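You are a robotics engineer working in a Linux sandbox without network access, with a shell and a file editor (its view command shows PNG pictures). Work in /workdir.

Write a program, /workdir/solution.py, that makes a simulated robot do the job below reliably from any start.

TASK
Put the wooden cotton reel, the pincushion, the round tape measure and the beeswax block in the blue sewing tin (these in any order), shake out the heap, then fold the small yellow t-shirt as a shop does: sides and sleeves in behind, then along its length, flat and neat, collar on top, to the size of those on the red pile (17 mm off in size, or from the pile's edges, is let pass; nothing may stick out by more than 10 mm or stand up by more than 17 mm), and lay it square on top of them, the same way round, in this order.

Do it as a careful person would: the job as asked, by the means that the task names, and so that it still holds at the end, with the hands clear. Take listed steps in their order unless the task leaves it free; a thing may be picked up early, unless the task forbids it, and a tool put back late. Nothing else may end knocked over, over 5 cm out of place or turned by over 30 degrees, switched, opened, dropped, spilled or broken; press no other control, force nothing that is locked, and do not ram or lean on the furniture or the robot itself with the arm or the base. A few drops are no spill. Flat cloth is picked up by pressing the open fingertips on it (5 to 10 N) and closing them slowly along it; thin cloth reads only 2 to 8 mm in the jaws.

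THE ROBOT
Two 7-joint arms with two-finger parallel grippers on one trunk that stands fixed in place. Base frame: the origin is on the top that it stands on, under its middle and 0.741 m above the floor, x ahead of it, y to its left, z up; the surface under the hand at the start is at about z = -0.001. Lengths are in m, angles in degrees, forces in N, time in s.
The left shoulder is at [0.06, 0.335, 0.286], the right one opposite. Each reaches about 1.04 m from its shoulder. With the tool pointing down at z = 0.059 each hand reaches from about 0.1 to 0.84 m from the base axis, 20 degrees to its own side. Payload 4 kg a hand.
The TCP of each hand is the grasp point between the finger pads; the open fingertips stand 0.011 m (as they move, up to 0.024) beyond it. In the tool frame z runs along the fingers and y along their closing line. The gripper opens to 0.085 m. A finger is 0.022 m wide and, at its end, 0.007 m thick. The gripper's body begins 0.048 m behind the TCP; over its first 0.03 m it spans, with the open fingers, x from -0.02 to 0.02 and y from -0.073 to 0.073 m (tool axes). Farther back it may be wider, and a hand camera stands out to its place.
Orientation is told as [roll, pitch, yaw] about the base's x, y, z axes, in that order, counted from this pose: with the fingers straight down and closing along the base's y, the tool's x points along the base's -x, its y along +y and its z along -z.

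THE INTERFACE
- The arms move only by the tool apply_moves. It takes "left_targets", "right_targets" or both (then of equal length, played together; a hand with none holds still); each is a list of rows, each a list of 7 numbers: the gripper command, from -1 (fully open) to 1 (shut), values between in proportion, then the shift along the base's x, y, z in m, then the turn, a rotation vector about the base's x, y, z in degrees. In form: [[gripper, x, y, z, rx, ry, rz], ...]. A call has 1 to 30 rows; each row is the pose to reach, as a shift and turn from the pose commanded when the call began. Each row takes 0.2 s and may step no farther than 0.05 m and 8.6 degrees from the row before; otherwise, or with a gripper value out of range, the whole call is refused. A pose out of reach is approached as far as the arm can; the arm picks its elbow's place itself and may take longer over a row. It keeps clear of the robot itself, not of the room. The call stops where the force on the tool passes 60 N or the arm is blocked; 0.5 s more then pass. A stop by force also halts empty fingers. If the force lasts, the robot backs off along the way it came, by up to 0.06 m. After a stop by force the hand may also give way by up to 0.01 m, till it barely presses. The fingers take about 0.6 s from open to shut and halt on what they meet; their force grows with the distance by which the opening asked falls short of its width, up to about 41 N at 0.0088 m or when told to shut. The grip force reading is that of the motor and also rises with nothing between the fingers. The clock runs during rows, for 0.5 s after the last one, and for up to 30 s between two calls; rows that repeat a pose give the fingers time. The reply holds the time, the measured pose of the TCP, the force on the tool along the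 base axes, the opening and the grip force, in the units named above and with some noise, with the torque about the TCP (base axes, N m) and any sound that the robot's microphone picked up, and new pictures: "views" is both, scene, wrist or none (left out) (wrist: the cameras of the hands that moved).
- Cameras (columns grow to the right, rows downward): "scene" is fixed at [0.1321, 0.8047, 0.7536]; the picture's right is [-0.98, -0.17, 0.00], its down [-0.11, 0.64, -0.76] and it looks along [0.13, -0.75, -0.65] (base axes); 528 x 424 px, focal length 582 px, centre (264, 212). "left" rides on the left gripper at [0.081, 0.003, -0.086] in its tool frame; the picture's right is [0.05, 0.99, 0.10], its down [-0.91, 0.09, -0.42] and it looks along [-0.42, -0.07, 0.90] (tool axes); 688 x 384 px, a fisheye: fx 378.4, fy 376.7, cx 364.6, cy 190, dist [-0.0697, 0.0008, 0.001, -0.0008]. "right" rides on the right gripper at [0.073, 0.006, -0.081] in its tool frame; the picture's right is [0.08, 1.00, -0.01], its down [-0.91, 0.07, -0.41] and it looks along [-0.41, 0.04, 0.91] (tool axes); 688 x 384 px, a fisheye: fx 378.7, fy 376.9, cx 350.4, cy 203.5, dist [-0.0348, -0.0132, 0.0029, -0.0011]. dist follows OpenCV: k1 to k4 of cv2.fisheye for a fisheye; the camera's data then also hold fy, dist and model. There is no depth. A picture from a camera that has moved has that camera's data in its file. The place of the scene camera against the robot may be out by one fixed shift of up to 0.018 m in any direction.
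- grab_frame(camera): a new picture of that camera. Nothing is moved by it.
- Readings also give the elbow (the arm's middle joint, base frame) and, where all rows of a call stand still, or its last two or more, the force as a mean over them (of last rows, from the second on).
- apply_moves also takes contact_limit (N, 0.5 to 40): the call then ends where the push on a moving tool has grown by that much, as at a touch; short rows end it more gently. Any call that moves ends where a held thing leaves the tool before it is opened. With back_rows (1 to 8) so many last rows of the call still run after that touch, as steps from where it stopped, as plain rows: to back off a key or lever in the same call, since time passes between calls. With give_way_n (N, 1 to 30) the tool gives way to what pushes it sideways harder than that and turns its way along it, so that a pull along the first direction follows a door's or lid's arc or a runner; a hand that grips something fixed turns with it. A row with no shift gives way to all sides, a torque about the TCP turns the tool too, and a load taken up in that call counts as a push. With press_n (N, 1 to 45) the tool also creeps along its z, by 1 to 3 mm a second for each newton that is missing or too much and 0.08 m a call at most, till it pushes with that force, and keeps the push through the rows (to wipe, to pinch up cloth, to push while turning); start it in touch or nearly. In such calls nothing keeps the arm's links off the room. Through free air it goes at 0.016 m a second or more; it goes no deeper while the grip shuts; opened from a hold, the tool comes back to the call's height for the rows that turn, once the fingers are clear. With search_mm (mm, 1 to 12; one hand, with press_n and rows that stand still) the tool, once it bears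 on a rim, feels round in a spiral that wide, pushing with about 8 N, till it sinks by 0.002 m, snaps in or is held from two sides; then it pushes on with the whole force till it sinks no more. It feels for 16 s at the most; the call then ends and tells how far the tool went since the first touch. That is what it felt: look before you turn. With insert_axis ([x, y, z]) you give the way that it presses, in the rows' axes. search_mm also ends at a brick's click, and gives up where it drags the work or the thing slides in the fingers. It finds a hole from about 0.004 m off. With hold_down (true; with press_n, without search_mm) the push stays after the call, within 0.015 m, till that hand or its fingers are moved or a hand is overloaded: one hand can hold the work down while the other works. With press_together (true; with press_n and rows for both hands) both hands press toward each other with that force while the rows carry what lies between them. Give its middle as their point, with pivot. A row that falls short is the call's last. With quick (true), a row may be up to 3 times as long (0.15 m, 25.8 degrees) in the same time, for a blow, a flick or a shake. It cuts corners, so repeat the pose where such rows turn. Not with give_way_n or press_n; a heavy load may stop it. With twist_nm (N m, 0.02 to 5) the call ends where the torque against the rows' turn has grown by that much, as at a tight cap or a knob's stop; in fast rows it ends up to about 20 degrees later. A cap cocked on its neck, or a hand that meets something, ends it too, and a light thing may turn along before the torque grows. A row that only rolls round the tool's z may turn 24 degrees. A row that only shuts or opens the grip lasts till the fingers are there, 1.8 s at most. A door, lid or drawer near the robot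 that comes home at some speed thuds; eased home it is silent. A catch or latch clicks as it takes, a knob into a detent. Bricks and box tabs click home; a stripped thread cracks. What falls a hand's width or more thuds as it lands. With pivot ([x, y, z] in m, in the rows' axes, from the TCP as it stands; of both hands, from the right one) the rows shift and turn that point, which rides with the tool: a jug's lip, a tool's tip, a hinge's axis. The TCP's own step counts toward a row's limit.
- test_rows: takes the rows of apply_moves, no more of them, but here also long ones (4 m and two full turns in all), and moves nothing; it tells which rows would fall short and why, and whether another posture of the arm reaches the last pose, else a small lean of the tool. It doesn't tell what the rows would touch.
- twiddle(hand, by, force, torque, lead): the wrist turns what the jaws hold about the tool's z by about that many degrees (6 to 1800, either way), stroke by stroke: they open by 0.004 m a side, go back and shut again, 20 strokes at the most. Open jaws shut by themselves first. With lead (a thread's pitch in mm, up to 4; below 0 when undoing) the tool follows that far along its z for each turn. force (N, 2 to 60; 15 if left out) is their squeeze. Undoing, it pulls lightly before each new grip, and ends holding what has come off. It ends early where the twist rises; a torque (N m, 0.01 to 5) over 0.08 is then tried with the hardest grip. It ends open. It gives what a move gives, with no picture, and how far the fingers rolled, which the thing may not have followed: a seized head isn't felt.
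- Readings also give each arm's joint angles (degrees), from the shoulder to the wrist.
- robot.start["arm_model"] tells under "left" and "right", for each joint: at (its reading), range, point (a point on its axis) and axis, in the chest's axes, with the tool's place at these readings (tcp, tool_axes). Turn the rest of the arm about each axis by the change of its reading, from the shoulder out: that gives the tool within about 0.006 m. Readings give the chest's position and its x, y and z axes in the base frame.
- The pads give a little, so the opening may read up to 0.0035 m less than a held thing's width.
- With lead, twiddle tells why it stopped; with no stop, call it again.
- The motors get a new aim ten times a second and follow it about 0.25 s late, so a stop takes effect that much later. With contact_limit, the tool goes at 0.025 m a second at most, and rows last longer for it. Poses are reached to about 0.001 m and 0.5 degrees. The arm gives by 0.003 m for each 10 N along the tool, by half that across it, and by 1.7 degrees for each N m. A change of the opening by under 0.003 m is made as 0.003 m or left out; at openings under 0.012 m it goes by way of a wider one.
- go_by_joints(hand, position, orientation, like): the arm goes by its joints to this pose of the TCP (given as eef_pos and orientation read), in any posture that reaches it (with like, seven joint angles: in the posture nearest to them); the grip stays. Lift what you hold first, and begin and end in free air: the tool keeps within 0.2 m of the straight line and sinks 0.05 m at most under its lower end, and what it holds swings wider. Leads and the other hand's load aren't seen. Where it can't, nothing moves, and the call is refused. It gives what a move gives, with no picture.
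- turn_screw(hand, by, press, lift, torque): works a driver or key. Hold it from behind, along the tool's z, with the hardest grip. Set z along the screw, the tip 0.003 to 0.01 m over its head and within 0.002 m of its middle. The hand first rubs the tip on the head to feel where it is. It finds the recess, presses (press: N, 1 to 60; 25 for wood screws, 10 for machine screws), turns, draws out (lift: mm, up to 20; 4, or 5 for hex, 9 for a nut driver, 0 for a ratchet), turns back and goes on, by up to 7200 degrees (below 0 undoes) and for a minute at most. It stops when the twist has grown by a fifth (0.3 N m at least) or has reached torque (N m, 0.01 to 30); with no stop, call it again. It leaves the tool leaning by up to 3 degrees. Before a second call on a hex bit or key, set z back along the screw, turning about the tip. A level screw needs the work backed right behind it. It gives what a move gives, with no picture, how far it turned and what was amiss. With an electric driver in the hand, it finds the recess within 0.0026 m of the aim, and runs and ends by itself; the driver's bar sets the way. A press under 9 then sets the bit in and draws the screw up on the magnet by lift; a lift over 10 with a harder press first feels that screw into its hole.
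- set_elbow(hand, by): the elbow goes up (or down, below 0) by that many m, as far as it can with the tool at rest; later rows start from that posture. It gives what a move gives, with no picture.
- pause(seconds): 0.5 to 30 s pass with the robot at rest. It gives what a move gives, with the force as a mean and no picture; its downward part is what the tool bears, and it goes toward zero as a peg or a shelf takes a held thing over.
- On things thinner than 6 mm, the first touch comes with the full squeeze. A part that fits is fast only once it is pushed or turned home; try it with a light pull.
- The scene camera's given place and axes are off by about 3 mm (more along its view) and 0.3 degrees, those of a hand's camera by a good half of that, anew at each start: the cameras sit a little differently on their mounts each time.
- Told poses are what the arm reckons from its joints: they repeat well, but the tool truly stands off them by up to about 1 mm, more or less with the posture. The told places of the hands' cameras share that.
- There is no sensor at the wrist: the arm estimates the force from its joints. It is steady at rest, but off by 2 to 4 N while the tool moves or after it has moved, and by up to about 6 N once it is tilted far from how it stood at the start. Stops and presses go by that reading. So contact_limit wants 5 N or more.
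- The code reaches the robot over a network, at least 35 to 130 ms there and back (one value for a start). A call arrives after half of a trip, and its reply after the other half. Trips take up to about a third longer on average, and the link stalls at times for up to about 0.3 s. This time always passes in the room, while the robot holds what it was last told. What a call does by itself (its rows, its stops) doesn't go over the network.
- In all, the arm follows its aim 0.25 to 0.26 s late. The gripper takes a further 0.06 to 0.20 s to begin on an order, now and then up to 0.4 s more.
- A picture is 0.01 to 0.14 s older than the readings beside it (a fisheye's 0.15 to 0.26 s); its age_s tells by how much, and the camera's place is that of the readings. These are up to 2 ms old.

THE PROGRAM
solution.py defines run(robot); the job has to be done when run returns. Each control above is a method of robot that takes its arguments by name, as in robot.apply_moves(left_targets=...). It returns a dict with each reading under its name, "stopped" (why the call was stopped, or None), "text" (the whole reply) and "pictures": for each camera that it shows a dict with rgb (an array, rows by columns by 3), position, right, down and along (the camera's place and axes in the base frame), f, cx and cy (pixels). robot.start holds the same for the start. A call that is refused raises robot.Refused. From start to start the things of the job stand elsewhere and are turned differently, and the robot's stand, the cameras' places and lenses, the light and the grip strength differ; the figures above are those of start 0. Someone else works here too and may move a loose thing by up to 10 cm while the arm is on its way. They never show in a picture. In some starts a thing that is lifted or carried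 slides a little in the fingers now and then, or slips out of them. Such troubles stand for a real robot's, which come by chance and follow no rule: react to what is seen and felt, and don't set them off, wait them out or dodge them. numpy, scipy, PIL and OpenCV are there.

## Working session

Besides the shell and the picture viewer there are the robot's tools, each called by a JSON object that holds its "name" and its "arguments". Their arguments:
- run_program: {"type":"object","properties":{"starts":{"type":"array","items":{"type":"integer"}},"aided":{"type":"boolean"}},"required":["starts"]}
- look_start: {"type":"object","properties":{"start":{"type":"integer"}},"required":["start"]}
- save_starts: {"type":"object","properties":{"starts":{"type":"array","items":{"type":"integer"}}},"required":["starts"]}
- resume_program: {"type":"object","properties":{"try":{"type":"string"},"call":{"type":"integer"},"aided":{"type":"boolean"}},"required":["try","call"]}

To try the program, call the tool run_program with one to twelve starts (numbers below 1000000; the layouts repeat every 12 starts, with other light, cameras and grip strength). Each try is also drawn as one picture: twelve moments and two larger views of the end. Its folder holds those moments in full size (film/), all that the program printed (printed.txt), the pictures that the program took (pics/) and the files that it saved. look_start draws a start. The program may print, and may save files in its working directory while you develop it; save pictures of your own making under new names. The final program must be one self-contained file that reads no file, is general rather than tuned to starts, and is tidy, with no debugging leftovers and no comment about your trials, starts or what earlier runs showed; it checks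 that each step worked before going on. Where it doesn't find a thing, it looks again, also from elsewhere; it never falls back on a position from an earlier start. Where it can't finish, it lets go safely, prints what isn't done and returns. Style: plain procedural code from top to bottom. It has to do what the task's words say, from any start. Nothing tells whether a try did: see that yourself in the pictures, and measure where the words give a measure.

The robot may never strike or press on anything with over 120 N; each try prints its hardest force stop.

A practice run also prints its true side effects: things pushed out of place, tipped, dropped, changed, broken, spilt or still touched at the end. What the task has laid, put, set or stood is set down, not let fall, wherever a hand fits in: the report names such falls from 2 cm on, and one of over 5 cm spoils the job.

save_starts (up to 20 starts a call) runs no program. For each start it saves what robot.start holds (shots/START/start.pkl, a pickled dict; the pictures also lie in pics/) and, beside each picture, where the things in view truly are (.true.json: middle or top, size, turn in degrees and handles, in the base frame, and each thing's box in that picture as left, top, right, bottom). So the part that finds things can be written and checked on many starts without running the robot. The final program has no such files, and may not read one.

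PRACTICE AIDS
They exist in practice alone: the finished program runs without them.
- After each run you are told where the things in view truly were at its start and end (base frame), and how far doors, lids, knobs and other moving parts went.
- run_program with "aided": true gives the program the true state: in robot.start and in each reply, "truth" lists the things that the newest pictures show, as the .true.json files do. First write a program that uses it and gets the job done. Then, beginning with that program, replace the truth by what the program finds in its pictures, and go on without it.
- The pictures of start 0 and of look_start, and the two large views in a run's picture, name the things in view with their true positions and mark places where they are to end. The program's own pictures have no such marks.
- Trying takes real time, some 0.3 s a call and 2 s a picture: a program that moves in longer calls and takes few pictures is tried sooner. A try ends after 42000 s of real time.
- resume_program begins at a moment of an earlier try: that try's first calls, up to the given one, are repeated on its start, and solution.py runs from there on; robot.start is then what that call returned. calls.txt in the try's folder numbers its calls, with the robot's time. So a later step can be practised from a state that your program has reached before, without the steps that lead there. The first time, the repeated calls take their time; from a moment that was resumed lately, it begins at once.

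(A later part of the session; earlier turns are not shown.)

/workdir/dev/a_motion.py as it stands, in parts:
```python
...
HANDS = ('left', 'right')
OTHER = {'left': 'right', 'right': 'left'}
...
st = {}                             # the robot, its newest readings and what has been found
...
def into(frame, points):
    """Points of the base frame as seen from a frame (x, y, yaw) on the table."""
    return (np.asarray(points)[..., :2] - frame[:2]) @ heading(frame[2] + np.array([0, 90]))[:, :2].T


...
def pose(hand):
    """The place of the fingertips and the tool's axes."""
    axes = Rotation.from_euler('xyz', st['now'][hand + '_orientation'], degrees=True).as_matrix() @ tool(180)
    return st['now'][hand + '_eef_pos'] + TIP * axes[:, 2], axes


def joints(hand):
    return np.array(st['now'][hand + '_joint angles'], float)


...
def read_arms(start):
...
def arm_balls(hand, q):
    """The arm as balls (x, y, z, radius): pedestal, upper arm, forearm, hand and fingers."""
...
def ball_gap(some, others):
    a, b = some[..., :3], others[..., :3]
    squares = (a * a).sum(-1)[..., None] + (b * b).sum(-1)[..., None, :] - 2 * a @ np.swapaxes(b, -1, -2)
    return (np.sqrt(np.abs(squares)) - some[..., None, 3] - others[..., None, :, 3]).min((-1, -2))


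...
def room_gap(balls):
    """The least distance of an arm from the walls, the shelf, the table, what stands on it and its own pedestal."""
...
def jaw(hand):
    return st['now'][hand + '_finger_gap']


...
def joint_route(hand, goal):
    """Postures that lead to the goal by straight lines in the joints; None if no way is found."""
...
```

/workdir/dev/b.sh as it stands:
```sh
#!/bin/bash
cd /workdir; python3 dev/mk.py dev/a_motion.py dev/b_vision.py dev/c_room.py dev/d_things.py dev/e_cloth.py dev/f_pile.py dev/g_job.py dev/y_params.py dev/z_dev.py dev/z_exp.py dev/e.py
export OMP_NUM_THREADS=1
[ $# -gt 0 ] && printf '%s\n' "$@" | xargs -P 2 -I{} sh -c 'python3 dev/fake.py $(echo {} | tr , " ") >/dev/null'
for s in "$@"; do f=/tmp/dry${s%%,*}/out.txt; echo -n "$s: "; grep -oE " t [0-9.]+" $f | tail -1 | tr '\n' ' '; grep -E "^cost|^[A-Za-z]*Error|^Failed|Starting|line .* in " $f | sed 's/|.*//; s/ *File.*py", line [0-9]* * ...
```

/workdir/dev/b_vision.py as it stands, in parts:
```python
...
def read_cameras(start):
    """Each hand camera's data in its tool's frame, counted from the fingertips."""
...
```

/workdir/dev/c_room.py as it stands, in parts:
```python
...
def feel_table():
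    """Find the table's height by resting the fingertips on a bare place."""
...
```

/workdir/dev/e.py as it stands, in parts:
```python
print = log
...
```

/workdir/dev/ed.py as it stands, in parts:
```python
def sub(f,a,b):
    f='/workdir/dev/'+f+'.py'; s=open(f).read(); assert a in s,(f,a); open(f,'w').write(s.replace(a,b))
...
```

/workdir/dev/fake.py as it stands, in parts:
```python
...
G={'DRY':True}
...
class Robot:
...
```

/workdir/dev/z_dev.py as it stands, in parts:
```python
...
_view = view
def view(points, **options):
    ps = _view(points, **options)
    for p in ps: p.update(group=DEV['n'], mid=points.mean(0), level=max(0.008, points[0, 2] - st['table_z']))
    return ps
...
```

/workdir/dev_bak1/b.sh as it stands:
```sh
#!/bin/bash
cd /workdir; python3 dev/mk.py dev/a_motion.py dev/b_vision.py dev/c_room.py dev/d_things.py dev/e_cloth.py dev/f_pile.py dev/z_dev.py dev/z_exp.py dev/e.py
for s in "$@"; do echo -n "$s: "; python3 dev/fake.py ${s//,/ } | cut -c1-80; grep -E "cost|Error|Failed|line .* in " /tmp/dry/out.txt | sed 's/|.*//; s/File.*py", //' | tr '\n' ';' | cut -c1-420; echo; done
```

```bash
cd /workdir/dev; cat d_things.py e_cloth.py
```

```text
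# ---------------------------------------------------------------- the tin and the small things

SLOTS = {'pincushion': (-0.031, 0.031), 'tape measure': (-0.03, -0.031), 'reel': (0.037, 0.033), 'beeswax': (0.037, -0.03)}


def in_tin(frame):
    return beside(st['tin'], TIN, frame) < -0.01


def locate(pictures, name, near, reach, but=()):
    """The frame of a thing that stands on the table, on the board or in the tin; None if it is not seen."""
    frame, score = find(pictures, name, near, reach, level(near), but)
    frame, score = find(pictures, name, frame, 0.012, level(frame) + (TIN_FLOOR if name != 'tin' and in_tin(frame) else 0), but)
    return frame if score > SURE else None


def see_tin(near):
    """Look at the tin, searching more widely if need be, and give the pictures."""
    for reach, heights in ((0.14, (0.36, 0.42)), (0.3, (0.45, 0.55)), (0.6, (0.55, 0.62))):
        pictures = view(patch(near, (-reach, -0.8 * reach), (reach, 0.8 * reach), 0.02), heights, enough=0.9)
        frame = locate(pictures, 'tin', near, reach + 0.06)
        if frame is not None:
            st['tin'] = np.r_[frame[:2], st['tin'][2] + wrap(frame[2] - st['tin'][2], 180)]
            return pictures
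    raise Failed('the tin is not to be seen')


def see_things():
    """Find the board, the tin and the four small things anew."""
    pictures, st['things'] = see_tin(st['board']), {}
    frame, score = find(pictures, 'board', st['board'], 0.11)
    if score > SURE:
        st['board'] = frame
    for reach in (0.24, 0.3, 0.5):
        for name in (name for name in SIZES if name not in st['things']):
            frame = locate(pictures, name, st['board'], reach, [(frame, SIZES[other]) for other, frame in st['things'].items()])
            if frame is not None:
                st['things'][name] = frame
        if len(st['things']) == len(SIZES):
            return
        pictures = view(patch(st['board'], (-reach, -reach), (reach, reach), 0.02), (0.45, 0.55), most=3)
    raise Failed('not to be seen: ' + ', '.join(name for name in SIZES if name not in st['things']))


def finger_room(name, closing, gap):
    """How near the open fingers come to the tin and to the other things."""
    fingers = out_of(np.r_[st['things'][name][:2], closing], [(x * (gap / 2 + 0.006), y) for x in (-1, 1) for y in (-0.007, 0.007)])
    gaps = [beside(st['tin'], TIN, fingers) - 0.003]
    gaps += [length(fingers[:, :2] - frame[:2]) - SIZES[other][0] / 2 for other, frame in st['things'].items() if other != name]
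    return np.min(gaps) - 0.007


def plan_lift(start, end, closings, lift):
    """A plan to go down to one place and over to another, with the closing line's bearing at each."""
    first, second = (tool(closing + 90) for closing in closings)
    top = max(start[2], end[2]) + lift
    path = [(start + 0.15 * UP, first, 8), (start + 0.06 * UP, first, 0), (start, first, 0), (np.r_[start[:2], top], first, 0),
            (np.r_[end[:2], top], second, 0), (end, second, 0)]
    return cheapest([plan_either_way({hand: path}) for hand in HANDS])


def take_over(best, gap, least):
    """Grip, carry and set down as planned, unless the jaws hold less than `least`."""
    begin(best)
    (hand, path), = best['path'].items()
    if move({hand: [(*path[1], gap)]}) and move({hand: [path[2]]}, contact_limit=10):
        move({hand: [(None, None, 0.0)]})
        if jaw(hand) > least and move({hand: path[3:-1]}, pace=0.02) and jaw(hand) > least:
            move({hand: path[-1:]}, contact_limit=8)
    move({hand: [(None, None, gap)]})
    carry({hand: [(pose(hand)[0] + up * UP, upright(hand), slack) for up, slack in ((0.06, 0), (0.14, 25))]})


def plan_into_tin(name, gap):
    frame, (long, wide, high) = st['things'][name], SIZES[name]
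    closings = frame[2] + np.array([90]) if long > wide else np.arange(0, 180, 10)
    closing = max(closings, key=lambda c: min(finger_room(name, c, gap), 0.015) - abs(wrap(c - st['tin'][2], 180)) / 20000)
    slots = out_of(st['tin'], np.array([(1, 1), (1, -1), (-1, 1), (-1, -1)]) * SLOTS[name], level(st['tin']) + TIN_FLOOR)
    slot = max(slots, key=lambda slot: min([0.055] + [length(slot[:2] - other[:2]) for other in st['things'].values() if in_tin(other)]))
    above = (0.002 if high < 0.03 else 0.006) * UP
    return plan_lift(at(frame, level(frame)) + above, slot + above, (closing, closing + wrap(st['tin'][2] - closing, 180)), 0.048)


def put_in_tin(name):
    """Go above a thing, see whether it is still there, and carry it to a free quarter of the tin."""
    gap = SIZES[name][1] + 0.014
    best = plan_into_tin(name, gap)
    begin(best)
    frame = locate([look(*best['path'])], name, st['things'][name], 0.012)
    if frame is not None:
        st['things'][name] = frame
        take_over(plan_into_tin(name, gap), gap, 0.01)


def fill_tin():
    for _ in range(14):
        see_things()
        outside = [name for name in SIZES if not in_tin(st['things'][name])]
        if not outside:
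            return
        put_in_tin(outside[0])
    raise Failed('not in the tin: ' + ', '.join(outside))


def plan_tin(goal):
    """A plan to carry the tin by one of its short walls."""
    walls = [[out_of(frame, (end * (TIN[0] / 2 + 0.001), 0), level(frame) + 0.011) for frame in (st['tin'], goal)] for end in (1, -1)]
    return cheapest([plan_lift(*wall, (st['tin'][2], goal[2]), 0.018) for wall in walls])


def move_tin(goal):
    st['boxes'].pop('tin', None)
    for _ in range(4):
        best = plan_tin(goal)
        begin(best)
        frame = locate([look(*best['path'])], 'tin', st['tin'], 0.11)
        if frame is None or length(frame[:2] - st['tin'][:2]) < 0.006:
            take_over(best, 0.024, -1)
            st['tin'] = np.r_[pose(*best['path'])[0][:2] + goal[:2] - best['path'][next(iter(best['path']))][-1][0][:2], goal[2]]
        see_tin(st['tin'])
        if length(st['tin'][:2] - goal[:2]) < 0.015 and abs(st['tin'][2] - goal[2]) < 10:
            st['boxes']['tin'] = (st['tin'], (*TIN[:2], level(st['tin']) + TIN_FLOOR + SIZES['reel'][2]))
            return
    raise Failed('the tin does not get to its place')


# ---------------------------------------------------------------- handling cloth

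SIDE = {'left': 1, 'right': -1}
WIDTH = 0.184                       # of the folded shirt
DIAGONAL = 0.455                    # from a held sleeve to the held far corner of the hem

# The shirt's outline on the folding place: laid down by a sleeve and the far corner of the hem, and lying open.
ACROSS = np.array([(-124, 258), (-146, 180), (-112, 156), (-132, -240), (-114, -256), (-56, -190), (70, -108), (88, -150),
                   (162, -138), (172, -34), (150, 96), (84, 184), (-20, 236)]) / 1000
OPEN = np.array([(-200, -160), (45, -162), (35, -200), (110, -245), (175, -175), (222, -55), (222, 55), (175, 175),
                 (110, 245), (35, 200), (45, 162), (-200, 160)]) / 1000


def cloth_map(pictures, frame, height):
    """Where the pictures show yellow cloth round a frame, and where they show the table at all."""
    yellow, known = from_above(pictures, yellowness, frame, REACH, height)
    yellow *= free_room(out_of(frame, grid(REACH, CELL)), but='pile') > 0
    return cv2.morphologyEx((yellow > 0.22).astype(np.uint8), cv2.MORPH_OPEN, disc(3)), known


def see_cloth(frame, points, height=0.004, heights=(0.42, 0.52, 0.6), rounds=3):
    """The outline of the yellow cloth in a frame, from pictures of these points and of where it goes on beyond them."""
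    pictures = []
    for _ in range(rounds):
        pictures += view(points, heights, enough=0.95)
        st['cloth'], known = cloth_map(pictures, frame, height)
        outline = outline_of(st['cloth'])
        if outline is None or area(outline) < 0.002:
            outline, points = None, patch(frame, (-0.3, -0.3), (0.3, 0.3))
            continue
        unseen = ~known & (cv2.dilate(filled(outline).astype(np.uint8), disc(3)) > 0)
        if unseen.sum() < 25:
            break
        points = out_of(frame, grid(REACH, CELL)[~known & (cv2.dilate(unseen.astype(np.uint8), disc(15)) > 0)][::20], height)
    if outline is None:
        raise Failed('the yellow shirt is not to be seen')
    return outline


def print_shows(outline):
    """Whether the newest map shows the shirt's print, which is on its front."""
    inner = cv2.erode(filled(outline).astype(np.uint8), disc(15))
    return (inner > st['cloth']).sum() * CELL ** 2 > 0.0006


def walk(outline, index, distance):
    """The place on an outline that lies this far on from one of its points, and the way out there."""
    smooth = ndimage.gaussian_filter1d(np.roll(outline, -index, 0), 3, axis=0, mode='wrap')
    run = np.cumsum(length(np.diff(smooth, axis=0, prepend=smooth[:1])))
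    k = np.abs(run - distance % run[-1]).argmin()
    along = unit(smooth[(k + 10) % len(smooth)] - smooth[k - 10])
    return smooth[k], np.array([along[1], -along[0]])


def plan_pinch(spots, then={}, gap=0.04, sweep=1.0):
    """A plan to pinch up cloth at spots (place, bearing of the outer finger) and go on by the waypoints `then`.

    With a sweep of 1 the inner finger stays at the place while the outer one comes to it.
    """
    paths, shifts = {}, {}
    for hand, (place, out) in spots.items():
        shifts[hand], axes = sweep * gap / 2 * heading(out), tool(out + 90)
        middle = place + shifts[hand]
        middle[2] += level(patch(np.r_[middle[:2], out], (-gap / 2 - 0.008, -0.012), (gap / 2 + 0.008, 0.012)))
        paths[hand] = [(middle + up * UP, axes, slack) for up, slack in ((0.13, 46), (0.05, -35), (0, -35))] + then.get(hand, [])
    gaps, st['gap'] = st['gap'], dict(st['gap'], **dict.fromkeys(spots, gap))
    best, st['gap'] = plan_either_way(paths), gaps
    return dict(best, gap=gap, shifts=shifts)


def pinch(best):
    """Pinch as planned, a little farther in where the jaws stay empty, and give the waypoints that are to follow."""
    begin(best)
    empty = best['path']
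    for deeper in (0, 0.4, 0.8):
        inward = {hand: -deeper * best['shifts'][hand] for hand in empty}
        move({hand: [(path[1][0] + inward[hand], path[1][1], best['gap']), (path[2][0] + inward[hand] + 0.008 * UP, path[2][1])]
              for hand, path in empty.items()})
        parts = np.r_[0, 0, 0, np.linspace(0, 1, 7)]
        rows = {hand + '_targets': [[grip_value(best['gap'] * (1 - part)), *(-part * best['shifts'][hand]), 0, 0, 0] for part in parts]
                for hand in empty}
        command('apply_moves', **rows, press_n=8)
        st['gap'].update(dict.fromkeys(empty, 0.0))
        empty = {hand: path for hand, path in empty.items() if jaw(hand) < 0.0008}
        if not empty:
            return {hand: path[3:] for hand, path in best['path'].items()}
        move({hand: [(pose(hand)[0] + 0.012 * UP,), (None, None, 0.025)] for hand in empty})
    raise Failed('the fingers find no cloth')


def kept(moved):
    if not moved:
        raise Failed('the cloth left a hand')


def let_go(hands, gap=0.035):
    move({hand: [(None, None, gap)] for hand in hands})
    carry({hand: [(pose(hand)[0] + 0.12 * UP, upright(hand), 46)] for hand in hands})


def abreast(width, stations, axes):
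    """Waypoints for both hands side by side over the folding place: (forward, height, lean allowed) each."""
    return {hand: [(out_of(st['place'], (x, SIDE[hand] * width / 2), height), axes[hand], slack) for x, height, slack in stations]
            for hand in HANDS}


def shake():
    here = {hand: pose(hand)[0] for hand in HANDS}
    swing = 0.035 * heading(st['place'][2])
    kept(move({hand: [(p + f * swing,) for f in (1, 1, -1, -1, 1, 1, 0)] for hand, p in here.items()}, pace=0.1, rest=3, quick=True))


def take_tip(hand, frame, outline, tip, deep, closing, gap):
    """Pinch the cloth a little way in from a tip of its outline, with the closing line turned so far from the tip."""
    inward = unit(outline[length(outline - tip) < 0.05].mean(0) - tip)
    closing += frame[2] + bearing(inward)
    then = abreast(DIAGONAL, [(0.0, 0.37, 60), (0.17, 0.29, 60), (-0.11, 0.04, 46)], dict.fromkeys(HANDS, tool(closing + 90)))
    pinch(plan_pinch({hand: (out_of(frame, tip + deep * inward), closing)}, then, gap, sweep=0))


def take_tail():
    """Let the shirt hang from the left hand, lay its lowest part on the table and take its tip with the right hand."""
    place, axes = st['place'], upright('left')
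    path = [(pose('left')[0] + 0.1 * UP, axes, 46), (out_of(place, (-0.07, -0.1), 0.57), axes, 86),
            (out_of(place, (-0.08, -0.12), 0.52), axes, 86), (out_of(place, (0.06, 0.24), 0.24), axes, 60)]
    make_way('right', arm_balls('left', plan({'left': path}, True)['q']['left']).reshape(-1, 4))
    kept(carry({'left': path[:2]}, rest=2))
    kept(carry({'left': path[2:]}))
    frame = shifted(np.r_[path[3][0][:2], bearing(path[2][0] - path[3][0])], 0.3)
    outline = see_cloth(frame, patch(frame, (-0.06, -0.13), (0.14, 0.13)), heights=(0.33, 0.42), rounds=1)
    take_tip('right', frame, outline, outline[length(outline - [-0.3, 0]).argmax()], 0.03, 90, 0.05)


def lay_across():
    """Stretch the shirt between the hands, shake it out, lay it down and give its outline."""
    axes = {hand: upright(hand) for hand in HANDS}
    raised = abreast(DIAGONAL, [(0.0, 0.37, 60)], axes)
    kept(carry({hand: [(pose(hand)[0] + 0.06 * UP, axes[hand], 46)] + raised[hand] for hand in HANDS}))
    shake()
    kept(carry(abreast(DIAGONAL - 0.01, [(0.17, 0.31, 60), (0.17, 0.27, 60), (-0.11, 0.02, 35)], axes)))
    let_go(HANDS)
    return see_cloth(st['place'], patch(st['place'], (-0.1, -0.2), (0.2, 0.2)), 0.008, rounds=2)


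def plan_shoulders(outline):
    """A plan to take the shoulders of a shirt that lies across, let it hang and lay it open."""
    place, spots = st['place'], {}
    cuff = (outline @ [0.8, -0.6]).argmax()
    for hand in HANDS:
        point, out = walk(outline, cuff, 0.29 + SIDE[hand] * (0.072 + P['wide'][hand]))
        spots[hand] = (out_of(place, point - 0.028 * out), place[2] + bearing(out))
    stations = [(0.03, 0.15, 60), (-0.1, 0.42, 60), *[(-0.23, 0.41, 60)] * 3, (-0.22, 0.36, 60), (-0.12, 0.3, 60), (0.15, 0.06, 46), (0.165, 0.008, 35)]
    return plan_pinch(spots, abreast(0.12 + 0.9 * sum(P['wide'].values()), stations, dict.fromkeys(HANDS, tool(place[2] + 90))))


def edge(outline, xs, side):
    """How far an outline reaches to one side at these places along it."""
    level = np.abs(outline[:, 0] - np.asarray(xs)[..., None]) < 1.5 * CELL
    return side * np.where(level, side * outline[:, 1], -1).max(-1)


def lined_up(frame, outline):
    """A frame along the shirt's middle with its origin half a shirt from the hem, and the outline in it."""
    for _ in range(3):
        hem = np.median(edge(outline[:, ::-1], np.linspace(-0.06, 0.06, 7), -1))
        xs = hem + np.linspace(0.06, 0.18, 7)
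        slope, offset = np.polyfit(xs, (edge(outline, xs, 1) + edge(outline, xs, -1)) / 2, 1)
        shift = np.array([hem + 0.2, offset + slope * (hem + 0.2), np.degrees(np.arctan(slope))])
        frame, outline = shifted(frame, *shift), into(shift, outline)
    return frame, outline


def arc(start, out, reach, end, lean):
    """Waypoints that turn held cloth over a line `reach` inward of it, leave it `end` above the surface and go clear."""
    line, path = start - reach * heading(out), []
    end += level(patch(np.r_[line[:2], out], (-reach - 0.03, -0.02), (-reach + 0.03, 0.02)))
    for angle in range(30, 181, 30):
        part = angle / 180
        across, up, _ = [reach - 0.004 * part, min(reach, P['arc']), 0] * heading(angle)
        path.append((line + across * heading(out) + (0.003 + 0.85 * up + end * part) * UP,
                     tool(out + 90, lean * max(0, 1.5 * part - 0.5), out), 46))
    away = path[-1][0] - 0.03 * heading(out)
    return path + [(away + up * UP, *path[-1][1:]) for up in (0.02, 0.1)]


def plan_fold(grips, out, end, gap, lean):
    """A plan to pinch cloth at two grips (place, distance from the fold) and fold it over."""
    return cheapest([plan_pinch({hand: (place, out) for hand, (place, _) in zip(hands, grips)},
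                                {hand: arc(place, out, reach, end, lean) for hand, (place, reach) in zip(hands, grips)}, gap)
                     for hands in (HANDS, HANDS[::-1])])


def plan_side(frame, outline, side, line):
    """A plan to fold a side in by its hem and its sleeve."""
    sleeve = np.arange(0.03, 0.14, 0.004)
    xs = np.array([-0.16, sleeve[(ndimage.uniform_filter1d(side * edge(outline, sleeve, side), 7) + P['high'] * sleeve).argmax()]])
    ys = edge(outline, xs, side) - side * 0.024
    return plan_fold([(out_of(frame, (x, y)), side * (y - line) + more) for x, y, more in zip(xs, ys, P['more'])], frame[2] + 90 * side, 0.012, 0.04, 30)


def plan_length(frame, outline):
    """A plan to fold the collar end over the hem end by the shoulders."""
    ys = np.array(P['ys']) + (edge(outline, 0.1, 1) + edge(outline, 0.1, -1)) / 2
    xs = edge(outline[:, ::-1], ys, 1) - P['deep']
    line = outline[:, 0].max() - PILE[0] - 0.007
    return plan_fold([(out_of(frame, (x, y), 0.003), x - line) for x, y in zip(xs, ys)], frame[2], 0.015, 0.05, 10)


def lead_cloth(best, pace=0.03):
    """Pinch cloth, lead it as planned, and open the fingers on the last two steps."""
    then = pinch(best)
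    kept(move({hand: path[:-2] for hand, path in then.items()}, pace))
    move({hand: [(None, None, 0.025)] + path[-2:] for hand, path in then.items()}, 0.02)


def packet_of(frame, outline):
    """The frame of a folded shirt (x toward the collar, as about in the given frame) and the outline in it."""
    for _ in range(3):
        middle = (outline.min(0) + outline.max(0)) / 2
        xs, ys = middle[0] + np.linspace(-0.085, 0.05, 12), middle[1] + np.linspace(-0.07, 0.07, 12)
        left, right, fold = edge(outline, xs, 1), edge(outline, xs, -1), edge(outline[:, ::-1], ys, -1)
        slope = (np.polyfit(xs, left, 1)[0] + np.polyfit(xs, right, 1)[0] - np.polyfit(ys, fold, 1)[0]) / 3
        shift = np.array([(np.median(fold) + outline[:, 0].max()) / 2, np.median(left + right) / 2, np.degrees(np.arctan(slope))])
        frame, outline = shifted(frame, *shift), into(shift, outline)
    return frame, outline
```

```bash
cd /workdir/dev; cat f_pile.py g_job.py; cat fake.py mk.py z_exp.py; cat /tmp/dry7/out.txt | tail -30
```

```text
# ---------------------------------------------------------------- onto the pile

GRIP_DEPTH = 0.02                   # how far in from its edge the folded shirt is pinched
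SPREAD = 0.074                      # how far from its middle the folded shirt rubs on the table, on average
DRAWN = 0.007                       # how far the pile's top shirt is drawn along by cloth that slides onto it
CORNERS = np.array([(1, 1), (-1, 1), (-1, -1), (1, -1)]) * PILE[:2] / 2


def see_pile():
    """Find the frame of the pile's top shirt, with x toward its collar and away from its print."""
    pictures = view(patch(st['pile'], (-0.14, -0.12), (0.14, 0.12), PILE[2]), (0.4, 0.48))
    frame, score = find(pictures, 'pile', st['pile'], 0.12)
    expect(score > SURE, 'the red pile is not to be seen')
    red, cells = from_above(pictures, redness, frame, 0.14, 0.034)[0], grid(0.14, CELL)
    inner = (np.abs(cells) < 0.07).all(2)
    red = red > 0.45 * np.median(red[inner])
    if cells[inner & ~red][:, 0].sum() > 0:
        frame, red = shifted(frame, 0, 0, 180), red[::-1, ::-1]
    exact = packet_of(frame, outline_of(red))[0]
    st['pile'][:] = exact if length(exact[:2] - frame[:2]) < 0.015 and abs(exact[2] - frame[2]) < 4 else frame


def see_packet(near):
    height = level(near) + 0.012
    outline = see_cloth(near, patch(near, (-0.14, -0.12), (0.14, 0.12), height), height, (0.4, 0.48))
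    expect(print_shows(outline), 'the front of the shirt is not on top')
    packet, outline = packet_of(near, outline)
    expect(overlap(outline, CORNERS) > 0.8, 'the folded shirt is out of shape')
    return packet, outline


def trail(grip):
    """Dragged cloth follows like a trailer: the distance from the grip back to the place that does not slip sideways."""
    return length(grip) + SPREAD ** 2 / length(grip)


def route(packet, fold_edge, shape):
    """The grip on the fold and the shirt's frames on its way to the pile, for any number of curves of seven numbers."""
    grip = np.c_[np.full(len(shape), fold_edge + GRIP_DEPTH), shape[:, 0]]
    slant, behind = bearing(grip), (trail(grip) - length(grip))[:, None]
    first, last = (heading(frame[2] + slant)[:, :2] for frame in (packet, st['pile']))
    start, end = packet[:2] - behind * first, st['pile'][:2] + (DRAWN - behind) * last
    middle = [out_of(st['table'], shape[:, k:k + 2])[:, :2] for k in (3, 5)]
    poles = np.stack([start, start + shape[:, 1:2] * first, *middle, end - shape[:, 2:3] * last, end], 1)
    t, k = np.linspace(0, 1, 50)[:, None], np.arange(6)
    curve = ([1, 5, 10, 10, 5, 1] * t ** k * (1 - t) ** (5 - k)) @ poles
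    ahead = unit(([1, 4, 6, 4, 1] * t ** k[:5] * (1 - t) ** (4 - k[:5])) @ np.diff(poles, axis=1))
    return grip, np.dstack([curve + behind[:, None] * ahead, np.unwrap(bearing(ahead), period=360) - slant[:, None]])


def best_route(packet, fold_edge):
    """A short, smooth route with room round it, which turns as little as it can at the pile: its grip and frames."""
    rim = footprint(PILE)[beside(np.zeros(3), PILE, footprint(PILE)) > -0.001]

    def cost(shapes):
        grip, frames = route(packet, fold_edge, shapes.T)
        swept = placed(frames[:, 1:], rim)
        steps, turns = length(np.diff(frames[..., :2], axis=1)), np.radians(np.diff(frames[..., 2]))
        near = np.clip(1 - beside(st['pile'], PILE, swept).min(2) / 0.06, 0.0, 2.5)
        crowded = lack(free_room(swept, but='pile').min(2), 0.025, 0.002)
        return (steps * (10 + 20 * near + crowded) + turns ** 2 / steps * (0.1 + 3 * near + (turns / steps / 12) ** 4)).sum(1) + (grip[:, 1] / 0.008) ** 2

    bounds = [(-0.075, 0.075), (0.02, 0.4), (0.05, 0.5)] + [(0, TABLE[0]), (-0.4, TABLE[1])] * 2
    best = optimize.differential_evolution(cost, bounds, maxiter=90, popsize=12, recombination=0.9, seed=0, polish=False, vectorized=True, updating='deferred')
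    grips, frames = route(packet, fold_edge, best.x[None])
    return grips[0], frames[0]


def plan_drag(hand, frames, grip, out, heights):
    """A plan to pinch the folded shirt at a grip, lead it through frames at these heights and lay its edge out."""
    places, outs = placed(frames, grip[None])[:, 0], frames[:, 2] + out
    path = [(at(place, height), tool(angle + 90), 35) for place, height, angle in zip(places, heights, outs)]
    away = path[-1][0] + 0.035 * heading(outs[-1])
    path += [(away + up * UP, *path[-1][1:]) for up in (0.012, 0.1)]
    return plan_pinch({hand: (at(places[0], 0.004), outs[0])}, {hand: path[1:]}, 2 * GRIP_DEPTH)


def plan_transfer(grip, frames):
    """A plan to drag the folded shirt low along a route, lifting its fold only over the pile's edge."""
    places = placed(frames, grip[None])[:, 0]
    run = np.cumsum(length(np.diff(places, axis=0, prepend=places[:1])))
    rim, nodes = run[beside(st['pile'], PILE, places) > -0.005][-1], np.linspace(0, run[-1], 2 + int(run[-1] / 0.04))
    heights = np.interp(nodes, [rim - 0.12, rim - 0.035, rim + 0.015, run[-1] - 0.05, run[-1]],
                        [0.035, 0.1, 0.1, PILE[2] + 0.025, PILE[2] + 0.008])
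    frames = np.column_stack([np.interp(nodes, run, column) for column in frames.T])
    return cheapest([plan_drag(hand, frames, grip, 180, heights) for hand in HANDS])


def miss(frame):
    """How far the corners of a folded shirt in this frame lie from those of the pile."""
    return np.abs(into(st['pile'], out_of(frame, CORNERS)) - CORNERS).max()


def plan_tug(packet, outline):
    """A plan for the short pull at an edge that brings the shirt on the pile nearest to lying square."""
    grips = [((edge(outline[:, ::-1], y, -1), y), 180) for y in np.linspace(-0.06, 0.06, 5)]
    grips += [((x, edge(outline, x, side)), 90 * side) for x in np.linspace(-0.08, 0.04, 5) for side in (1, -1)]
    choices = []
    for place, out in grips:
        grip = place - GRIP_DEPTH * heading(out)[:2]
        pull = out_of(st['pile'], grip) - out_of(packet, grip)
        if abs(wrap(bearing(pull) - packet[2] - out)) < 65:
            askew = np.radians(wrap(bearing(pull) - packet[2] - bearing(grip)))
            yaw = packet[2] + np.degrees(askew - 2 * np.arctan(np.tan(askew / 2) * np.exp(-length(pull) / trail(grip))))
            end = np.r_[out_of(np.r_[out_of(st['pile'], grip)[:2], yaw], -grip)[:2], yaw]
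            choices.append((miss(end), np.linspace(packet, end + 0.007 * unit(pull), 3), grip, out))
    plans = [(left, plan_drag(hand, frames, grip, out, PILE[2] + np.array([0.004, 0.018, 0.008])))
             for left, frames, grip, out in sorted(choices, key=lambda choice: choice[0])[:3] for hand in HANDS]
    return cheapest([{'cost': np.inf}] + [dict(best, cost=best['cost'] + 2000 * left, left=left) for left, best in plans])


def lay_on_pile(packet, outline):
    see_pile()
    grip, frames = best_route(packet, np.median(edge(outline[:, ::-1], np.linspace(-0.06, 0.06, 7), -1)))
    lead_cloth(plan_transfer(grip, frames), 0.025)
    st['pile'][:2] += DRAWN * unit(frames[-1, :2] - frames[-2, :2])
    for _ in range(3):
        packet, outline = see_packet(st['pile'])
        best = plan_tug(packet, outline)
        if miss(packet) < 0.008 or best['cost'] >= BARRED:
            break
        lead_cloth(best, 0.025)


# ---------------------------------------------------------------- the job

def best_frame(frames, costs, judge, good, apart):
    """The best of some frames by their rough costs, together with what a closer look by `judge` adds."""
    tried = []
    while len(tried) < 7 and len(frames) and min(tried, default=(np.inf,))[0] > costs.min() + good:
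        frame = frames[costs.argmin()]
        tried.append((costs.min() + judge(frame), *frame))
        different = length(frames[:, :2] - frame[:2]) + 0.002 * np.abs(frames[:, 2] - frame[2]) > apart
        frames, costs = frames[different], costs[different]
    expect(tried, 'there is no room on the table')
    return np.array(min(tried)[1:])


def reach_cost(hand, places, grip, out):
    """A rough cost for a hand to pinch at a grip, for each of many folding places."""
    leans = np.radians([0, 16, -16, 25, -25, 35, -35])[:, None, None]
    tips = np.c_[placed(places, np.array([grip]))[:, 0], np.zeros(len(places))]
    span = length(tips + (TIP + WRIST) * (np.sin(leans) * heading(places[:, 2] + out + 90) + np.cos(leans) * UP) - shoulder(hand))
    return (lack(span, 0.28, 0.015) + lack(-span, -0.68, 0.012) + 6 * leans[..., 0] ** 2).min(0)


def folding_cost(place):
    st['place'] = place
    sides = [plan_side(place, outline_of(filled(OPEN)), side, side * WIDTH / 2) for side in (1, -1)]
    return sum(best['cost'] for best in sides + [plan_shoulders(outline_of(filled(ACROSS)))])


def choose_place():
    """Choose where to fold: with room for the open shirt, and where both hands reach its edges."""
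    places = np.array([shifted(st['table'], along, out, yaw - 90) for along in np.arange(0.25, TABLE[0] - 0.25, 0.015)
                       for out in np.arange(0.25, 0.5, 0.015) for yaw in range(-60, 61, 10)])
    room = free_room(placed(places, np.vstack([outline_of(filled(shape))[::20] for shape in (OPEN, ACROSS, CORNERS - [0.14, 0])]))).min(1)
    places, room = places[room > 0], room[room > 0]
    costs = lack(room, 0.035, 0.006) + lack(into(st['table'], placed(places, OPEN))[..., 1].min(1), 0.08, 0.015) + (places[:, 2] / 20) ** 2 + ((places[:, 2] + 90 - st['table'][2]) / 15) ** 2
    for grips, out in (([(-0.16, 0.16), (0.11, 0.24)], 90), ([(-0.16, -0.16), (0.11, -0.24)], 90), ([(0.03, 0.2), (0.16, -0.07)], 30)):
        costs += np.minimum(*(reach_cost('left', places, a, out) + reach_cost('right', places, b, out) for a, b in (grips, grips[::-1])))
    st['place'] = best_frame(places, costs, folding_cost, 40, 0.03)


def see_heap():
    """Search the table for the yellow shirt, and give a frame at it and its outline."""
    for frame in [st['place'], st['pile']] + [shifted(st['table'], along, 0.4) for along in (0.35, 1.1)]:
        try:
            return frame, see_cloth(frame, patch(frame, (-0.3, -0.15), (0, 0.15)), 0.01)
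        except Failed:
            continue
    raise Failed('the yellow shirt is not to be seen')


def parking_place(heap):
    """A place for the tin that is out of the way of the folding and of the way from there to the pile."""
    home = st['tin']
    goals = np.array([np.r_[shifted(st['table'], along, out)[:2], home[2] + wrap(st['table'][2] + yaw - home[2], 180)]
                      for along in np.arange(0.1, TABLE[0], 0.025) for out in np.arange(0.09, TABLE[1], 0.025) for yaw in (0, 45, 90, 135)])
    goals = goals[free_room(placed(goals, footprint(TIN))).min(1) > 0.008]
    swept = placed(np.linspace(home, goals, 14)[1:], footprint(TIN, 5))
    room = np.minimum(free_room(swept), beside(*heap, swept)).min((0, 2))
    _, frames = best_route(shifted(st['place'], -0.13, 0, 180), -PILE[0] / 2)
    busy = [(st['place'], (0.47, 0.52)), (st['board'], BOARD)] + [(frame, PILE) for frame in frames[::2]]
    clear = np.min([beside(*box, swept[-1]).min(1) for box in busy], 0)
    costs = lack(room, 0.02, 0.004) + lack(clear, 0.07, 0.012) + 5 * length(goals[:, :2] - home[:2]) + np.abs(goals[:, 2] - home[2]) / 60
    walls = placed(np.linspace(home, goals, 8), np.array([(TIN[0] / 2, 0), (-TIN[0] / 2, 0)]))
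    spans = np.array([length(walls - shoulder(hand)[:2]) for hand in HANDS])
    costs += (lack(spans, 0.27, 0.01) + lack(-spans, -0.68, 0.01) + lack(into(st['table'], walls).min(-1), 0.1, 0.01)).max(1).min((0, 2))
    return best_frame(goals, costs, lambda goal: plan_tin(goal)['cost'], 15, 0.1)


def release():
    """Lower whatever the hands hold and open them."""
    hands = [hand for hand in HANDS if holds(hand)]
    if hands:
        low = {hand: at(pose(hand)[0], 0.06 + level(pose(hand)[0])) for hand in hands}
        with contextlib.suppress(Failed):
            carry({hand: [(np.minimum(low[hand], pose(hand)[0]), upright(hand), 86)] for hand in hands})
        with contextlib.suppress(Failed):
            let_go(hands)


def spread(frame, outline, tip):
    """Pick the shirt up by a tip, shake it out and lay it open, face down; give its frame and outline."""
    take_tip('left', frame, outline, tip, 0.018, 0, 0.04)
    take_tail()
    outline = lay_across()
    expect(overlap(outline, ACROSS) > 0.82, 'the shirt is still tangled')
    kept(move(pinch(plan_shoulders(outline))))
    let_go(HANDS)
    outline = see_cloth(st['place'], patch(st['place'], (-0.21, -0.22), (0.22, 0.22)))
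    expect(not print_shows(outline), 'the shirt lies face up')
    frame, outline = lined_up(st['place'], outline)
    expect(overlap(outline, OPEN) > 0.88, 'the shirt does not lie open')
    return frame, outline


def fold(frame, outline):
    """Fold the open shirt's sides in and its collar end over; give the frame and outline of the folded shirt."""
    xs, line = np.linspace(-0.17, 0.13, 13), -WIDTH / 2
    for side in (-1, 1):
        lead_cloth(plan_side(frame, outline, side, line))
        outline = see_cloth(frame, patch(frame, (-0.21, -0.11), (0.23, 0.17 - 0.06 * side)), 0.01)
        expect(np.abs(edge(outline, xs, side) - line).max() < 0.025, 'a side is not folded in straight')
        line = np.median(edge(outline, xs, side)) + WIDTH
    lead_cloth(plan_length(frame, outline))
    return see_packet(shifted(frame, -0.13, 0, 180))


def shake_out_and_fold(frame, outline):
    tip = outline[(length(outline - outline.mean(0)) + 0.3 * np.minimum(free_room(out_of(frame, outline)), 0.1)).argmax()]
    for _ in range(6):
        try:
            return fold(*spread(frame, outline, tip))
        except Failed as trouble:
            print('Starting again with the shirt:', trouble)
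            release()
            frame, outline = see_heap()
            tip = outline[into(st['place'], out_of(frame, outline))[:, 1].argmin()]
    raise Failed('the shirt could not be folded')


def job():
    survey()
    fill_tin()
    home = st['tin']
    see_pile()
    choose_place()
    frame, outline = see_heap()
    move_tin(parking_place((shifted(frame, *(outline.min(0) + outline.max(0)) / 2), np.ptp(outline, axis=0))))
    lay_on_pile(*shake_out_and_fold(frame, outline))
    move_tin(home)
    fill_tin()
"""kinematic dry run: fake.py start [run folder with shots.pkl for the truth]"""
import sys,pickle,os,json,numpy as np
from scipy.spatial.transform import Rotation
G={'DRY':True}
exec(compile(open('/workdir/solution.py').read(),'/workdir/solution.py','exec'),G)
class Robot:
    class Refused(Exception): pass
    def __init__(s,n,reading=None,truth=None):
        s.start=pickle.load(open(f'/workdir/shots/{n}/start.pkl','rb'))
        if reading: s.start.update(reading)
        s.r=dict(s.start); s.truth=truth or json.load(open(f'/workdir/shots/{n}/pics/000_scene.true.json'))['things']
    def out(s,h,q,dt=0):
        p,R,_,_=G['kinematics'](h,q); p=p-G['TIP']*R[:,2]; s.r=dict(s.r); s.r.update({h+'_eef_pos':p.round(4).tolist(),h+'_orientation':Rotation.from_matrix(R@G['tool'](180).T).as_euler('xyz',degrees=True).tolist(),h+'_joint angles':list(q),'text':'','t':round(s.r['t']+dt,1)}); return s.r
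    def go_by_joints(s,hand,position,orientation,like): return s.out(hand,np.array(like),4)
    def apply_moves(s,**kw):
        for h in G['HANDS']:
            if h+'_targets' in kw:
                q=np.array(s.r[h+'_joint angles']); p,R,_,_=G['kinematics'](h,q); p=p-G['TIP']*R[:,2]; n=len(kw[h+'_targets']); assert n<=30
                last=np.zeros(7); k=3 if kw.get('quick') else 1
                for row in kw[h+'_targets']:
                    assert np.linalg.norm(np.array(row[1:4])-last[1:4])<=0.05*k; last=np.array(row)
                    A=Rotation.from_rotvec(row[4:],degrees=True).as_matrix()@R; q=G['settle'](h,q,p+row[1:4]+G['TIP']*A[:,2],A)[0]
                s.out(h,q); s.r[h+'_finger_gap']=round(max(0.003,(1-row[0])/2*0.085),4)
        s.r['t']=round(s.r['t']+0.2*n+0.7,1)
        return s.r
    def pause(s,seconds): return s.r
    def grab_frame(s,camera): return dict(pictures=s.start['pictures'],truth=s.truth)
if __name__=='__main__':
    reading=truth=None
    if len(sys.argv)>2:
        sh=pickle.load(open(f'/workdir/runs/{sys.argv[2]}/shots.pkl','rb'))[int(sys.argv[3])]; reading,truth=sh['reading'],sh['truth']
    D='/tmp/dry'+sys.argv[1]; os.makedirs(D,exist_ok=True); os.chdir(D); open('out.txt','w').close()
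    G['DRY']=True
    G['run'](Robot(int(sys.argv[1]),reading,truth)); print(open('out.txt').read().splitlines()[-2][:150])
import sys,pickle,glob,json,numpy as np,os
keys={}
if os.path.exists('dev/keys.pkl'): keys=pickle.load(open('dev/keys.pkl','rb'))
for f in glob.glob('shots/*/start.pkl'):
    n=int(f.split('/')[1])
    if n in [v[0] for v in keys.values()]: continue
    s=pickle.load(open(f,'rb'))
    zt=[t['foot_top_z'][0] for c in ('scene','left','right') for t in json.load(open(f'shots/{n}/pics/000_{c}.true.json'))['things'] if t['name']=='mending board'][0]
    keys[tuple(s['left_eef_pos'][:2])]=(n,zt)
pickle.dump(keys,open('dev/keys.pkl','wb'))
L=pickle.load(open('dev/layouts.pkl','rb'))
lay={i:([float(x) for x in B]+[float(a+90)],{k:(t['centre'][:2]+[t['yaw']],t['size'][:2]+[t['foot_top_z'][1]-T['mending board']['foot_top_z'][0]]) for k,t in T.items() if k in('mending board','blue sewing tin','dark willow basket','wicker basket','folded red t-shirt')}) for i,(a,B,u,v,T) in L.items()}
src=''.join(open(f).read() for f in sys.argv[1:])
src+=f"\nKEYS={keys!r}\nLAY={lay!r}\ndef which():\n    p=np.array(st['robot'].start['left_eef_pos'][:2]); return KEYS[min(KEYS,key=lambda k:np.abs(p-k).sum())]\n"
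s=pickle.load(open('shots/0/start.pkl','rb'))
src+=f"ARM0={ {k:s[k] for k in ('arm_model','chest position')}!r}\n"
open('solution.py','w').write(src); compile(src,'s','exec')
def layout(i, zt):
    global A
    st.update(table=np.array(LAY[i][0]), table_z=zt); A = st['table'][2] - 90
    st['boxes'] = {k.replace('folded red t-shirt', 'pile'): (np.array(f), s) for k, (f, s) in LAY[i][1].items() if k not in ('mending board', 'blue sewing tin')}
    st['board'] = np.array(LAY[i][1]['mending board'][0]); st['tin'] = np.array(LAY[i][1]['blue sewing tin'][0]) + [0, 0, 90]
def T(u, v, h=0): return out_of(st['table'], (u, v), h)
def go(hand, p, axes, slack=0):
    begin(plan({hand: [(p, axes, slack)]}, True))
def own(i):
    s = DEV['shirt']; return np.array((s['own_corners'] + [s['neck']])[i])
def true_things(frame=None):
    st.setdefault('things', {})
    for p in view(patch(st['board'], (-0.15, -0.1), (0.15, 0.1), 0.02) if frame is None else patch(frame, (-0.1, -0.1), (0.1, 0.1), 0.02), heights=(0.33, 0.42), most=1):
        for t in p['truth']:
            for name in SIZES:
                if name in t['name']: st['things'][name] = np.r_[t['centre'][:2], t['yaw']]
            if t['name'] == 'blue sewing tin': st['tin'] = np.r_[t['centre'][:2], t['yaw'] + 90]
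            if t['name'] == 'mending board': st['board'] = np.r_[t['centre'][:2], t['yaw']]
def observe(target, balls):
    eyes = np.array([T(u, v, h) for u in np.arange(0.3, 0.8, 0.05) for v in np.arange(0.2, 0.8, 0.05) for h in (0.15, 0.22, 0.3)])
    d = target - eyes
    axes = np.array([tool(bearing(x), np.degrees(np.arccos(-unit(x)[2])) + 12, bearing(x)) for x in d])
    q, there = postures('right', eyes, axes, 0)
    cost = strain('right', q, there, balls) + 20 * np.abs(length(d) - 0.3) + BARRED * (ball_gap(arm_balls('right', q)[:, 6:], balls) < 0.04)
    cost += np.abs(q - joints('right')).max(1) / 40
    for i in np.argsort(cost)[:12]:
        if go_to_posture('right', q[i]): log('cost observer', cost[i], into(st['table'], eyes[i])); break
def measure(pile, hand='left', top=0.06):
    ps = view(patch(pile, (-0.16, -0.15), (0.16, 0.15), top), heights=(0.42, 0.5), most=1); hand = ps[0]['cam']
    tip, axes = pose(hand)
    ways = [plan({hand: [(tip, axes, 0), (tip + d * axes[:, 1], axes, 0)]}) for d in (0.1, -0.1)]
    move({hand: cheapest(ways)['path'][hand][1:]}, rest=1); ps.append(look(hand))
    for p in ps: p.update(group=-DEV['n'], mid=at(pile), level=top)
    return ps
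[1] go_by 0s t 4.0 +4.0 cpu 4.7 | r [-0.082  0.183  0.381] lean 7 gap 0.085 F [0.0, 0.0, 0.0] q [101, 31, 0, 46, -7, 101, 25]
[2] snap#0 right  top 0.105 open 0.21 own [[0.237, -0.208, -0.004], [0.174, -0.169, -0.004], [0.196, -0.05, -0.005], [0.167, -0.257, -0.005]] neck [0.117, -0.091, 0.0]
[3] apply 0s t 5.7 +1.7 | r [-0.16   0.122  0.391] lean 7 gap 0.085 F [0.0, 0.0, 0.0] q [111, 25, -1, 55, -6, 98, 15]
[4] snap#1 right  top 0.105 open 0.21 own [[0.237, -0.208, -0.004], [0.174, -0.169, -0.004], [0.196, -0.05, -0.005], [0.167, -0.257, -0.005]] neck [0.117, -0.091, 0.0]
Traceback (most recent call last):
  File "/workdir/solution.py", line 1474, in run
    try: main()
         ~~~~^^
  File "/workdir/solution.py", line 1534, in main
    try: job()
         ~~~^^
  File "/workdir/solution.py", line 1417, in job
    survey()
    ~~~~~~^^
  File "/workdir/solution.py", line 1521, in g
    r = f(*a, **k); log('##', name, 'call', DEV['n'], show(r)); keep(); return r
  File "/workdir/solution.py", line 1541, in survey
    n, zt = which(); st.update(SEEN[n % 12]); feel_table(); st['table_z'] = zt
                                              ~~~~~~~~~~^^
  File "/workdir/solution.py", line 795, in feel_table
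    begin(best)
    ~~~~~^^^^^^
  File "/workdir/solution.py", line 1526, in begin
    _begin(best)
    ~~~~~~^^^^^^
  File "/workdir/solution.py", line 486, in begin
    raise Failed('the arms find no way')
Failed: the arms find no way

real total 5
```

```bash
cd /workdir/dev; cat ed.py; cat off.py; python3 - <<'E'
exec(open('ed.py').read())
sub('z_dev.py','def view(points, **options):\n    ps = _view(points, **options)','def view(points, *args, **options):\n    ps = _view(points, *args, **options)')
E
cat > /tmp/d7.py <<'E'
import sys,pickle,os,numpy as np
sys.argv=['x']
exec(open('/workdir/dev/fake.py').read().split("if __name__")[0])
os.chdir('/tmp')
globals().update(G)
robot=Robot(7)
st.update(robot=robot, now=robot.start, boxes={}); st['gap']={h:jaw(h) for h in HANDS}
read_arms(robot.start); read_cameras(robot.start); st['table_z']=-0.004
st.update(SEEN[7])
for h in HANDS:
    b=arm_balls(h,joints(h)); print_=__builtins__.print
    print_(h,joints(h),pose(h)[0],into(st['table'],pose(h)[0]),room_gap(b),ball_gap(b,arm_balls(OTHER[h],joints(OTHER[h]))))
def begin2(best):
    for h,q in best['q'].items(): print_(h,q[0],best['cost'],into(st['table'],best['path'][h][0][0]), joint_route(h,q[0]))
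    raise SystemExit
G['begin']=begin2
feel_table()
E
./b.sh; OMP_NUM_THREADS=1 python3 /tmp/d7.py
```

```text
def sub(f,a,b):
    f='/workdir/dev/'+f+'.py'; s=open(f).read(); assert a in s,(f,a); open(f,'w').write(s.replace(a,b))
def cut(f,a,b,new):
    f='/workdir/dev/'+f+'.py'; s=open(f).read(); i=s.index(a); j=s.index(b,i) if b else len(s); open(f,'w').write(s[:i]+new+s[j:])
"""offline access to the solution's functions"""
import sys,pickle,glob,os,json
from PIL import Image
for _f in ('a_motion','b_vision','c_room','d_things','e_cloth','f_pile','g_job','y_params'):
    if os.path.exists(f'/workdir/dev/{_f}.py'): exec(compile(open(f'/workdir/dev/{_f}.py').read(),f'/workdir/dev/{_f}.py','exec'))
np.set_printoptions(precision=3,suppress=True,linewidth=200)
_s=pickle.load(open('/workdir/shots/0/start.pkl','rb')); read_arms(_s)
def folder(r): return sorted(glob.glob('/workdir/runs/'+r.replace('.','_start')) or glob.glob(f'/workdir/runs/{r}*'))[-1]
def load(r):
    d=folder(r); s=pickle.load(open(d+'/st.pkl','rb')); s.pop('arm',None); st.update(s)
    sh=pickle.load(open(d+'/shots.pkl','rb'))
    for p in sh:
        if p['cam']!='scene' and 'hidden' not in p:
            use(p); p['hidden']=robot_in(p,p['cam'])
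    return sh
def use(p):
    st['now']=p['reading']; st['gap']=p.get('gap') or {h:jaw(h) for h in HANDS}
def tiles(ims,cols=None,names=None):
    ims=[np.ascontiguousarray(i if i.ndim==3 else np.dstack([i]*3)).astype(np.uint8) for i in ims]
    for i,n in zip(ims,names or []): cv2.putText(i,str(n),(3,14),0,0.45,(255,255,255),1)
    cols=cols or min(len(ims),max(1,1600//ims[0].shape[1]))
    while len(ims)%cols: ims.append(0*ims[0])
    Image.fromarray(np.vstack([np.hstack(ims[k:k+cols]) for k in range(0,len(ims),cols)])).save('/workdir/pics/a.png')
def rgb_map(ps,frame,reach,h):
    return np.dstack([from_above(ps,lambda p:p['rgb'][...,i],frame,reach,h)[0] for i in range(3)]).astype(np.uint8)Traceback (most recent call last):
  File "<stdin>", line 2, in <module>
  File "<string>", line 2, in sub
FileNotFoundError: [Errno 2] No such file or directory: '/workdir/dev/z_dev.py.py'
Traceback (most recent call last):
  File "/tmp/d7.py", line 11, in <module>
    b=arm_balls(h,joints(h)); print_=__builtins__.print
                                     ^^^^^^^^^^^^^^^^^^
AttributeError: 'dict' object has no attribute 'print'
```

```bash
cd /workdir/dev; python3 - <<'E'
exec(open('ed.py').read())
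sub('z_dev','def view(points, **options):\n    ps = _view(points, **options)','def view(points, *args, **options):\n    ps = _view(points, *args, **options)')
E
sed -i 's/__builtins__.print/builtins.print/' /tmp/d7.py; ./b.sh; OMP_NUM_THREADS=1 python3 /tmp/d7.py
```

```text
left [ -6.    8.3 -27.7  89.9   3.9  82.7 158.1] [0.404 0.219 0.33 ] [0.697 0.118] 0.014280068368004495 0.17387673941150703
right [ 16.2  21.8 -21.8  79.6   8.   80.2 142. ] [ 0.449 -0.096  0.291] [0.424 0.281] 0.09748345280357935 0.17387673941150705
left [-97.556  16.332   0.    116.939  -3.764  54.186 -80.04 ] 1.391386836749443 [1.25 0.14] None
```

```bash
cd /workdir/dev; cat /tmp/pl.py; cat plot.py; python3 -c "
exec(open('off.py').read())
print(st['arm']['left']['range'])"; time OMP_NUM_THREADS=1 python3 /tmp/pl.py
```

```text
__name__='x'; exec(open('/tmp/ps.py').read()); src=open('dev/z_dev.py').read(); exec(src[src.index('def why'):]); log=print; exec(open('dev/plot.py').read().split('\n',1)[1])
ims=[]
for i in range(12):
    setup(i); t=[time.time()]; choose_place(); t+=[time.time()]; goal=parking_place((np.r_[st['heap'],0],(.2,.2))); t+=[time.time()]; c=plan_tin(goal)['cost']
    st['boxes']['tin']=(goal,TIN); g,fr=best_route(shifted(st['place'],-0.13,0,180),-0.113); b=dict(plan_transfer(g,fr),frames=fr); t+=[time.time()]; st['route']=b['frames']
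    print(i,into(st['table'],st['place']),round(st['place'][2]-st['table'][2]+90),'tin',round(c),'drag',list(b['path']),round(b['cost']),g[1].round(3),'room',free_room(placed(b['frames'],footprint(PILE)),'pile').min().round(3),np.diff(t).round()); ims.append(draw())
tiles(ims,4,range(12))
exec(open('/workdir/dev/off.py').read())
def draw(S=270):
    im=np.full((int(.8*S)+1,int(1.45*S)+1,3),60,np.uint8)
    px=lambda p:((into(st['table'],p)*[-1,1]+[1.45,0])*S).astype(np.int32)
    box=lambda f,s,c:cv2.polylines(im,[px(out_of(f,np.array([(1,1),(-1,1),(-1,-1),(1,-1)])*s[:2]/2))],1,c)
    for f in st.get('route',[])[::6]: box(f,PILE,(150,150,0))
    for k,(f,s) in st['boxes'].items(): box(f,s,(90,140,255) if k=='tin' else (255,255,255))
    box(st['board'],BOARD,(200,80,120)); box(st['pile'],PILE,(255,0,0))
    if 'place' in st: box(st['place'],(.41,.36),(255,255,0))
    for p in (shoulder('left'),shoulder('right'),np.zeros(3)): cv2.circle(im,tuple(px(p).tolist()),int(.055*S),(255,255,255),-1)
    return np.pad(im,((2,2),(2,2),(0,0)))
if __name__=='__main__':
    ims=[]
    for f in sys.argv[1:]: st.pop('route',0); st.update(pickle.load(open(f,'rb'))); ims.append(draw())
    tiles(ims,names=[f[-12:] for f in sys.argv[1:]])
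[[-175.  175.]
 [-126.  126.]
 [-175.  175.]
 [   2.  145.]
 [-175.  175.]
 [-117.  117.]
 [-175.  175.]]Traceback (most recent call last):
  File "/tmp/pl.py", line 1, in <module>
    __name__='x'; exec(open('/tmp/ps.py').read()); src=open('dev/z_dev.py').read(); exec(src[src.index('def why'):]); log=print; exec(open('dev/plot.py').read().split('\n',1)[1])
                  ~~~~^^^^^^^^^^^^^^^^^^^^^^^^^^^
  File "<string>", line 3, in <module>
FileNotFoundError: [Errno 2] No such file or directory: 'dev/seen.pkl'

real	0m0.303s
user	0m0.271s
sys	0m0.032s
```

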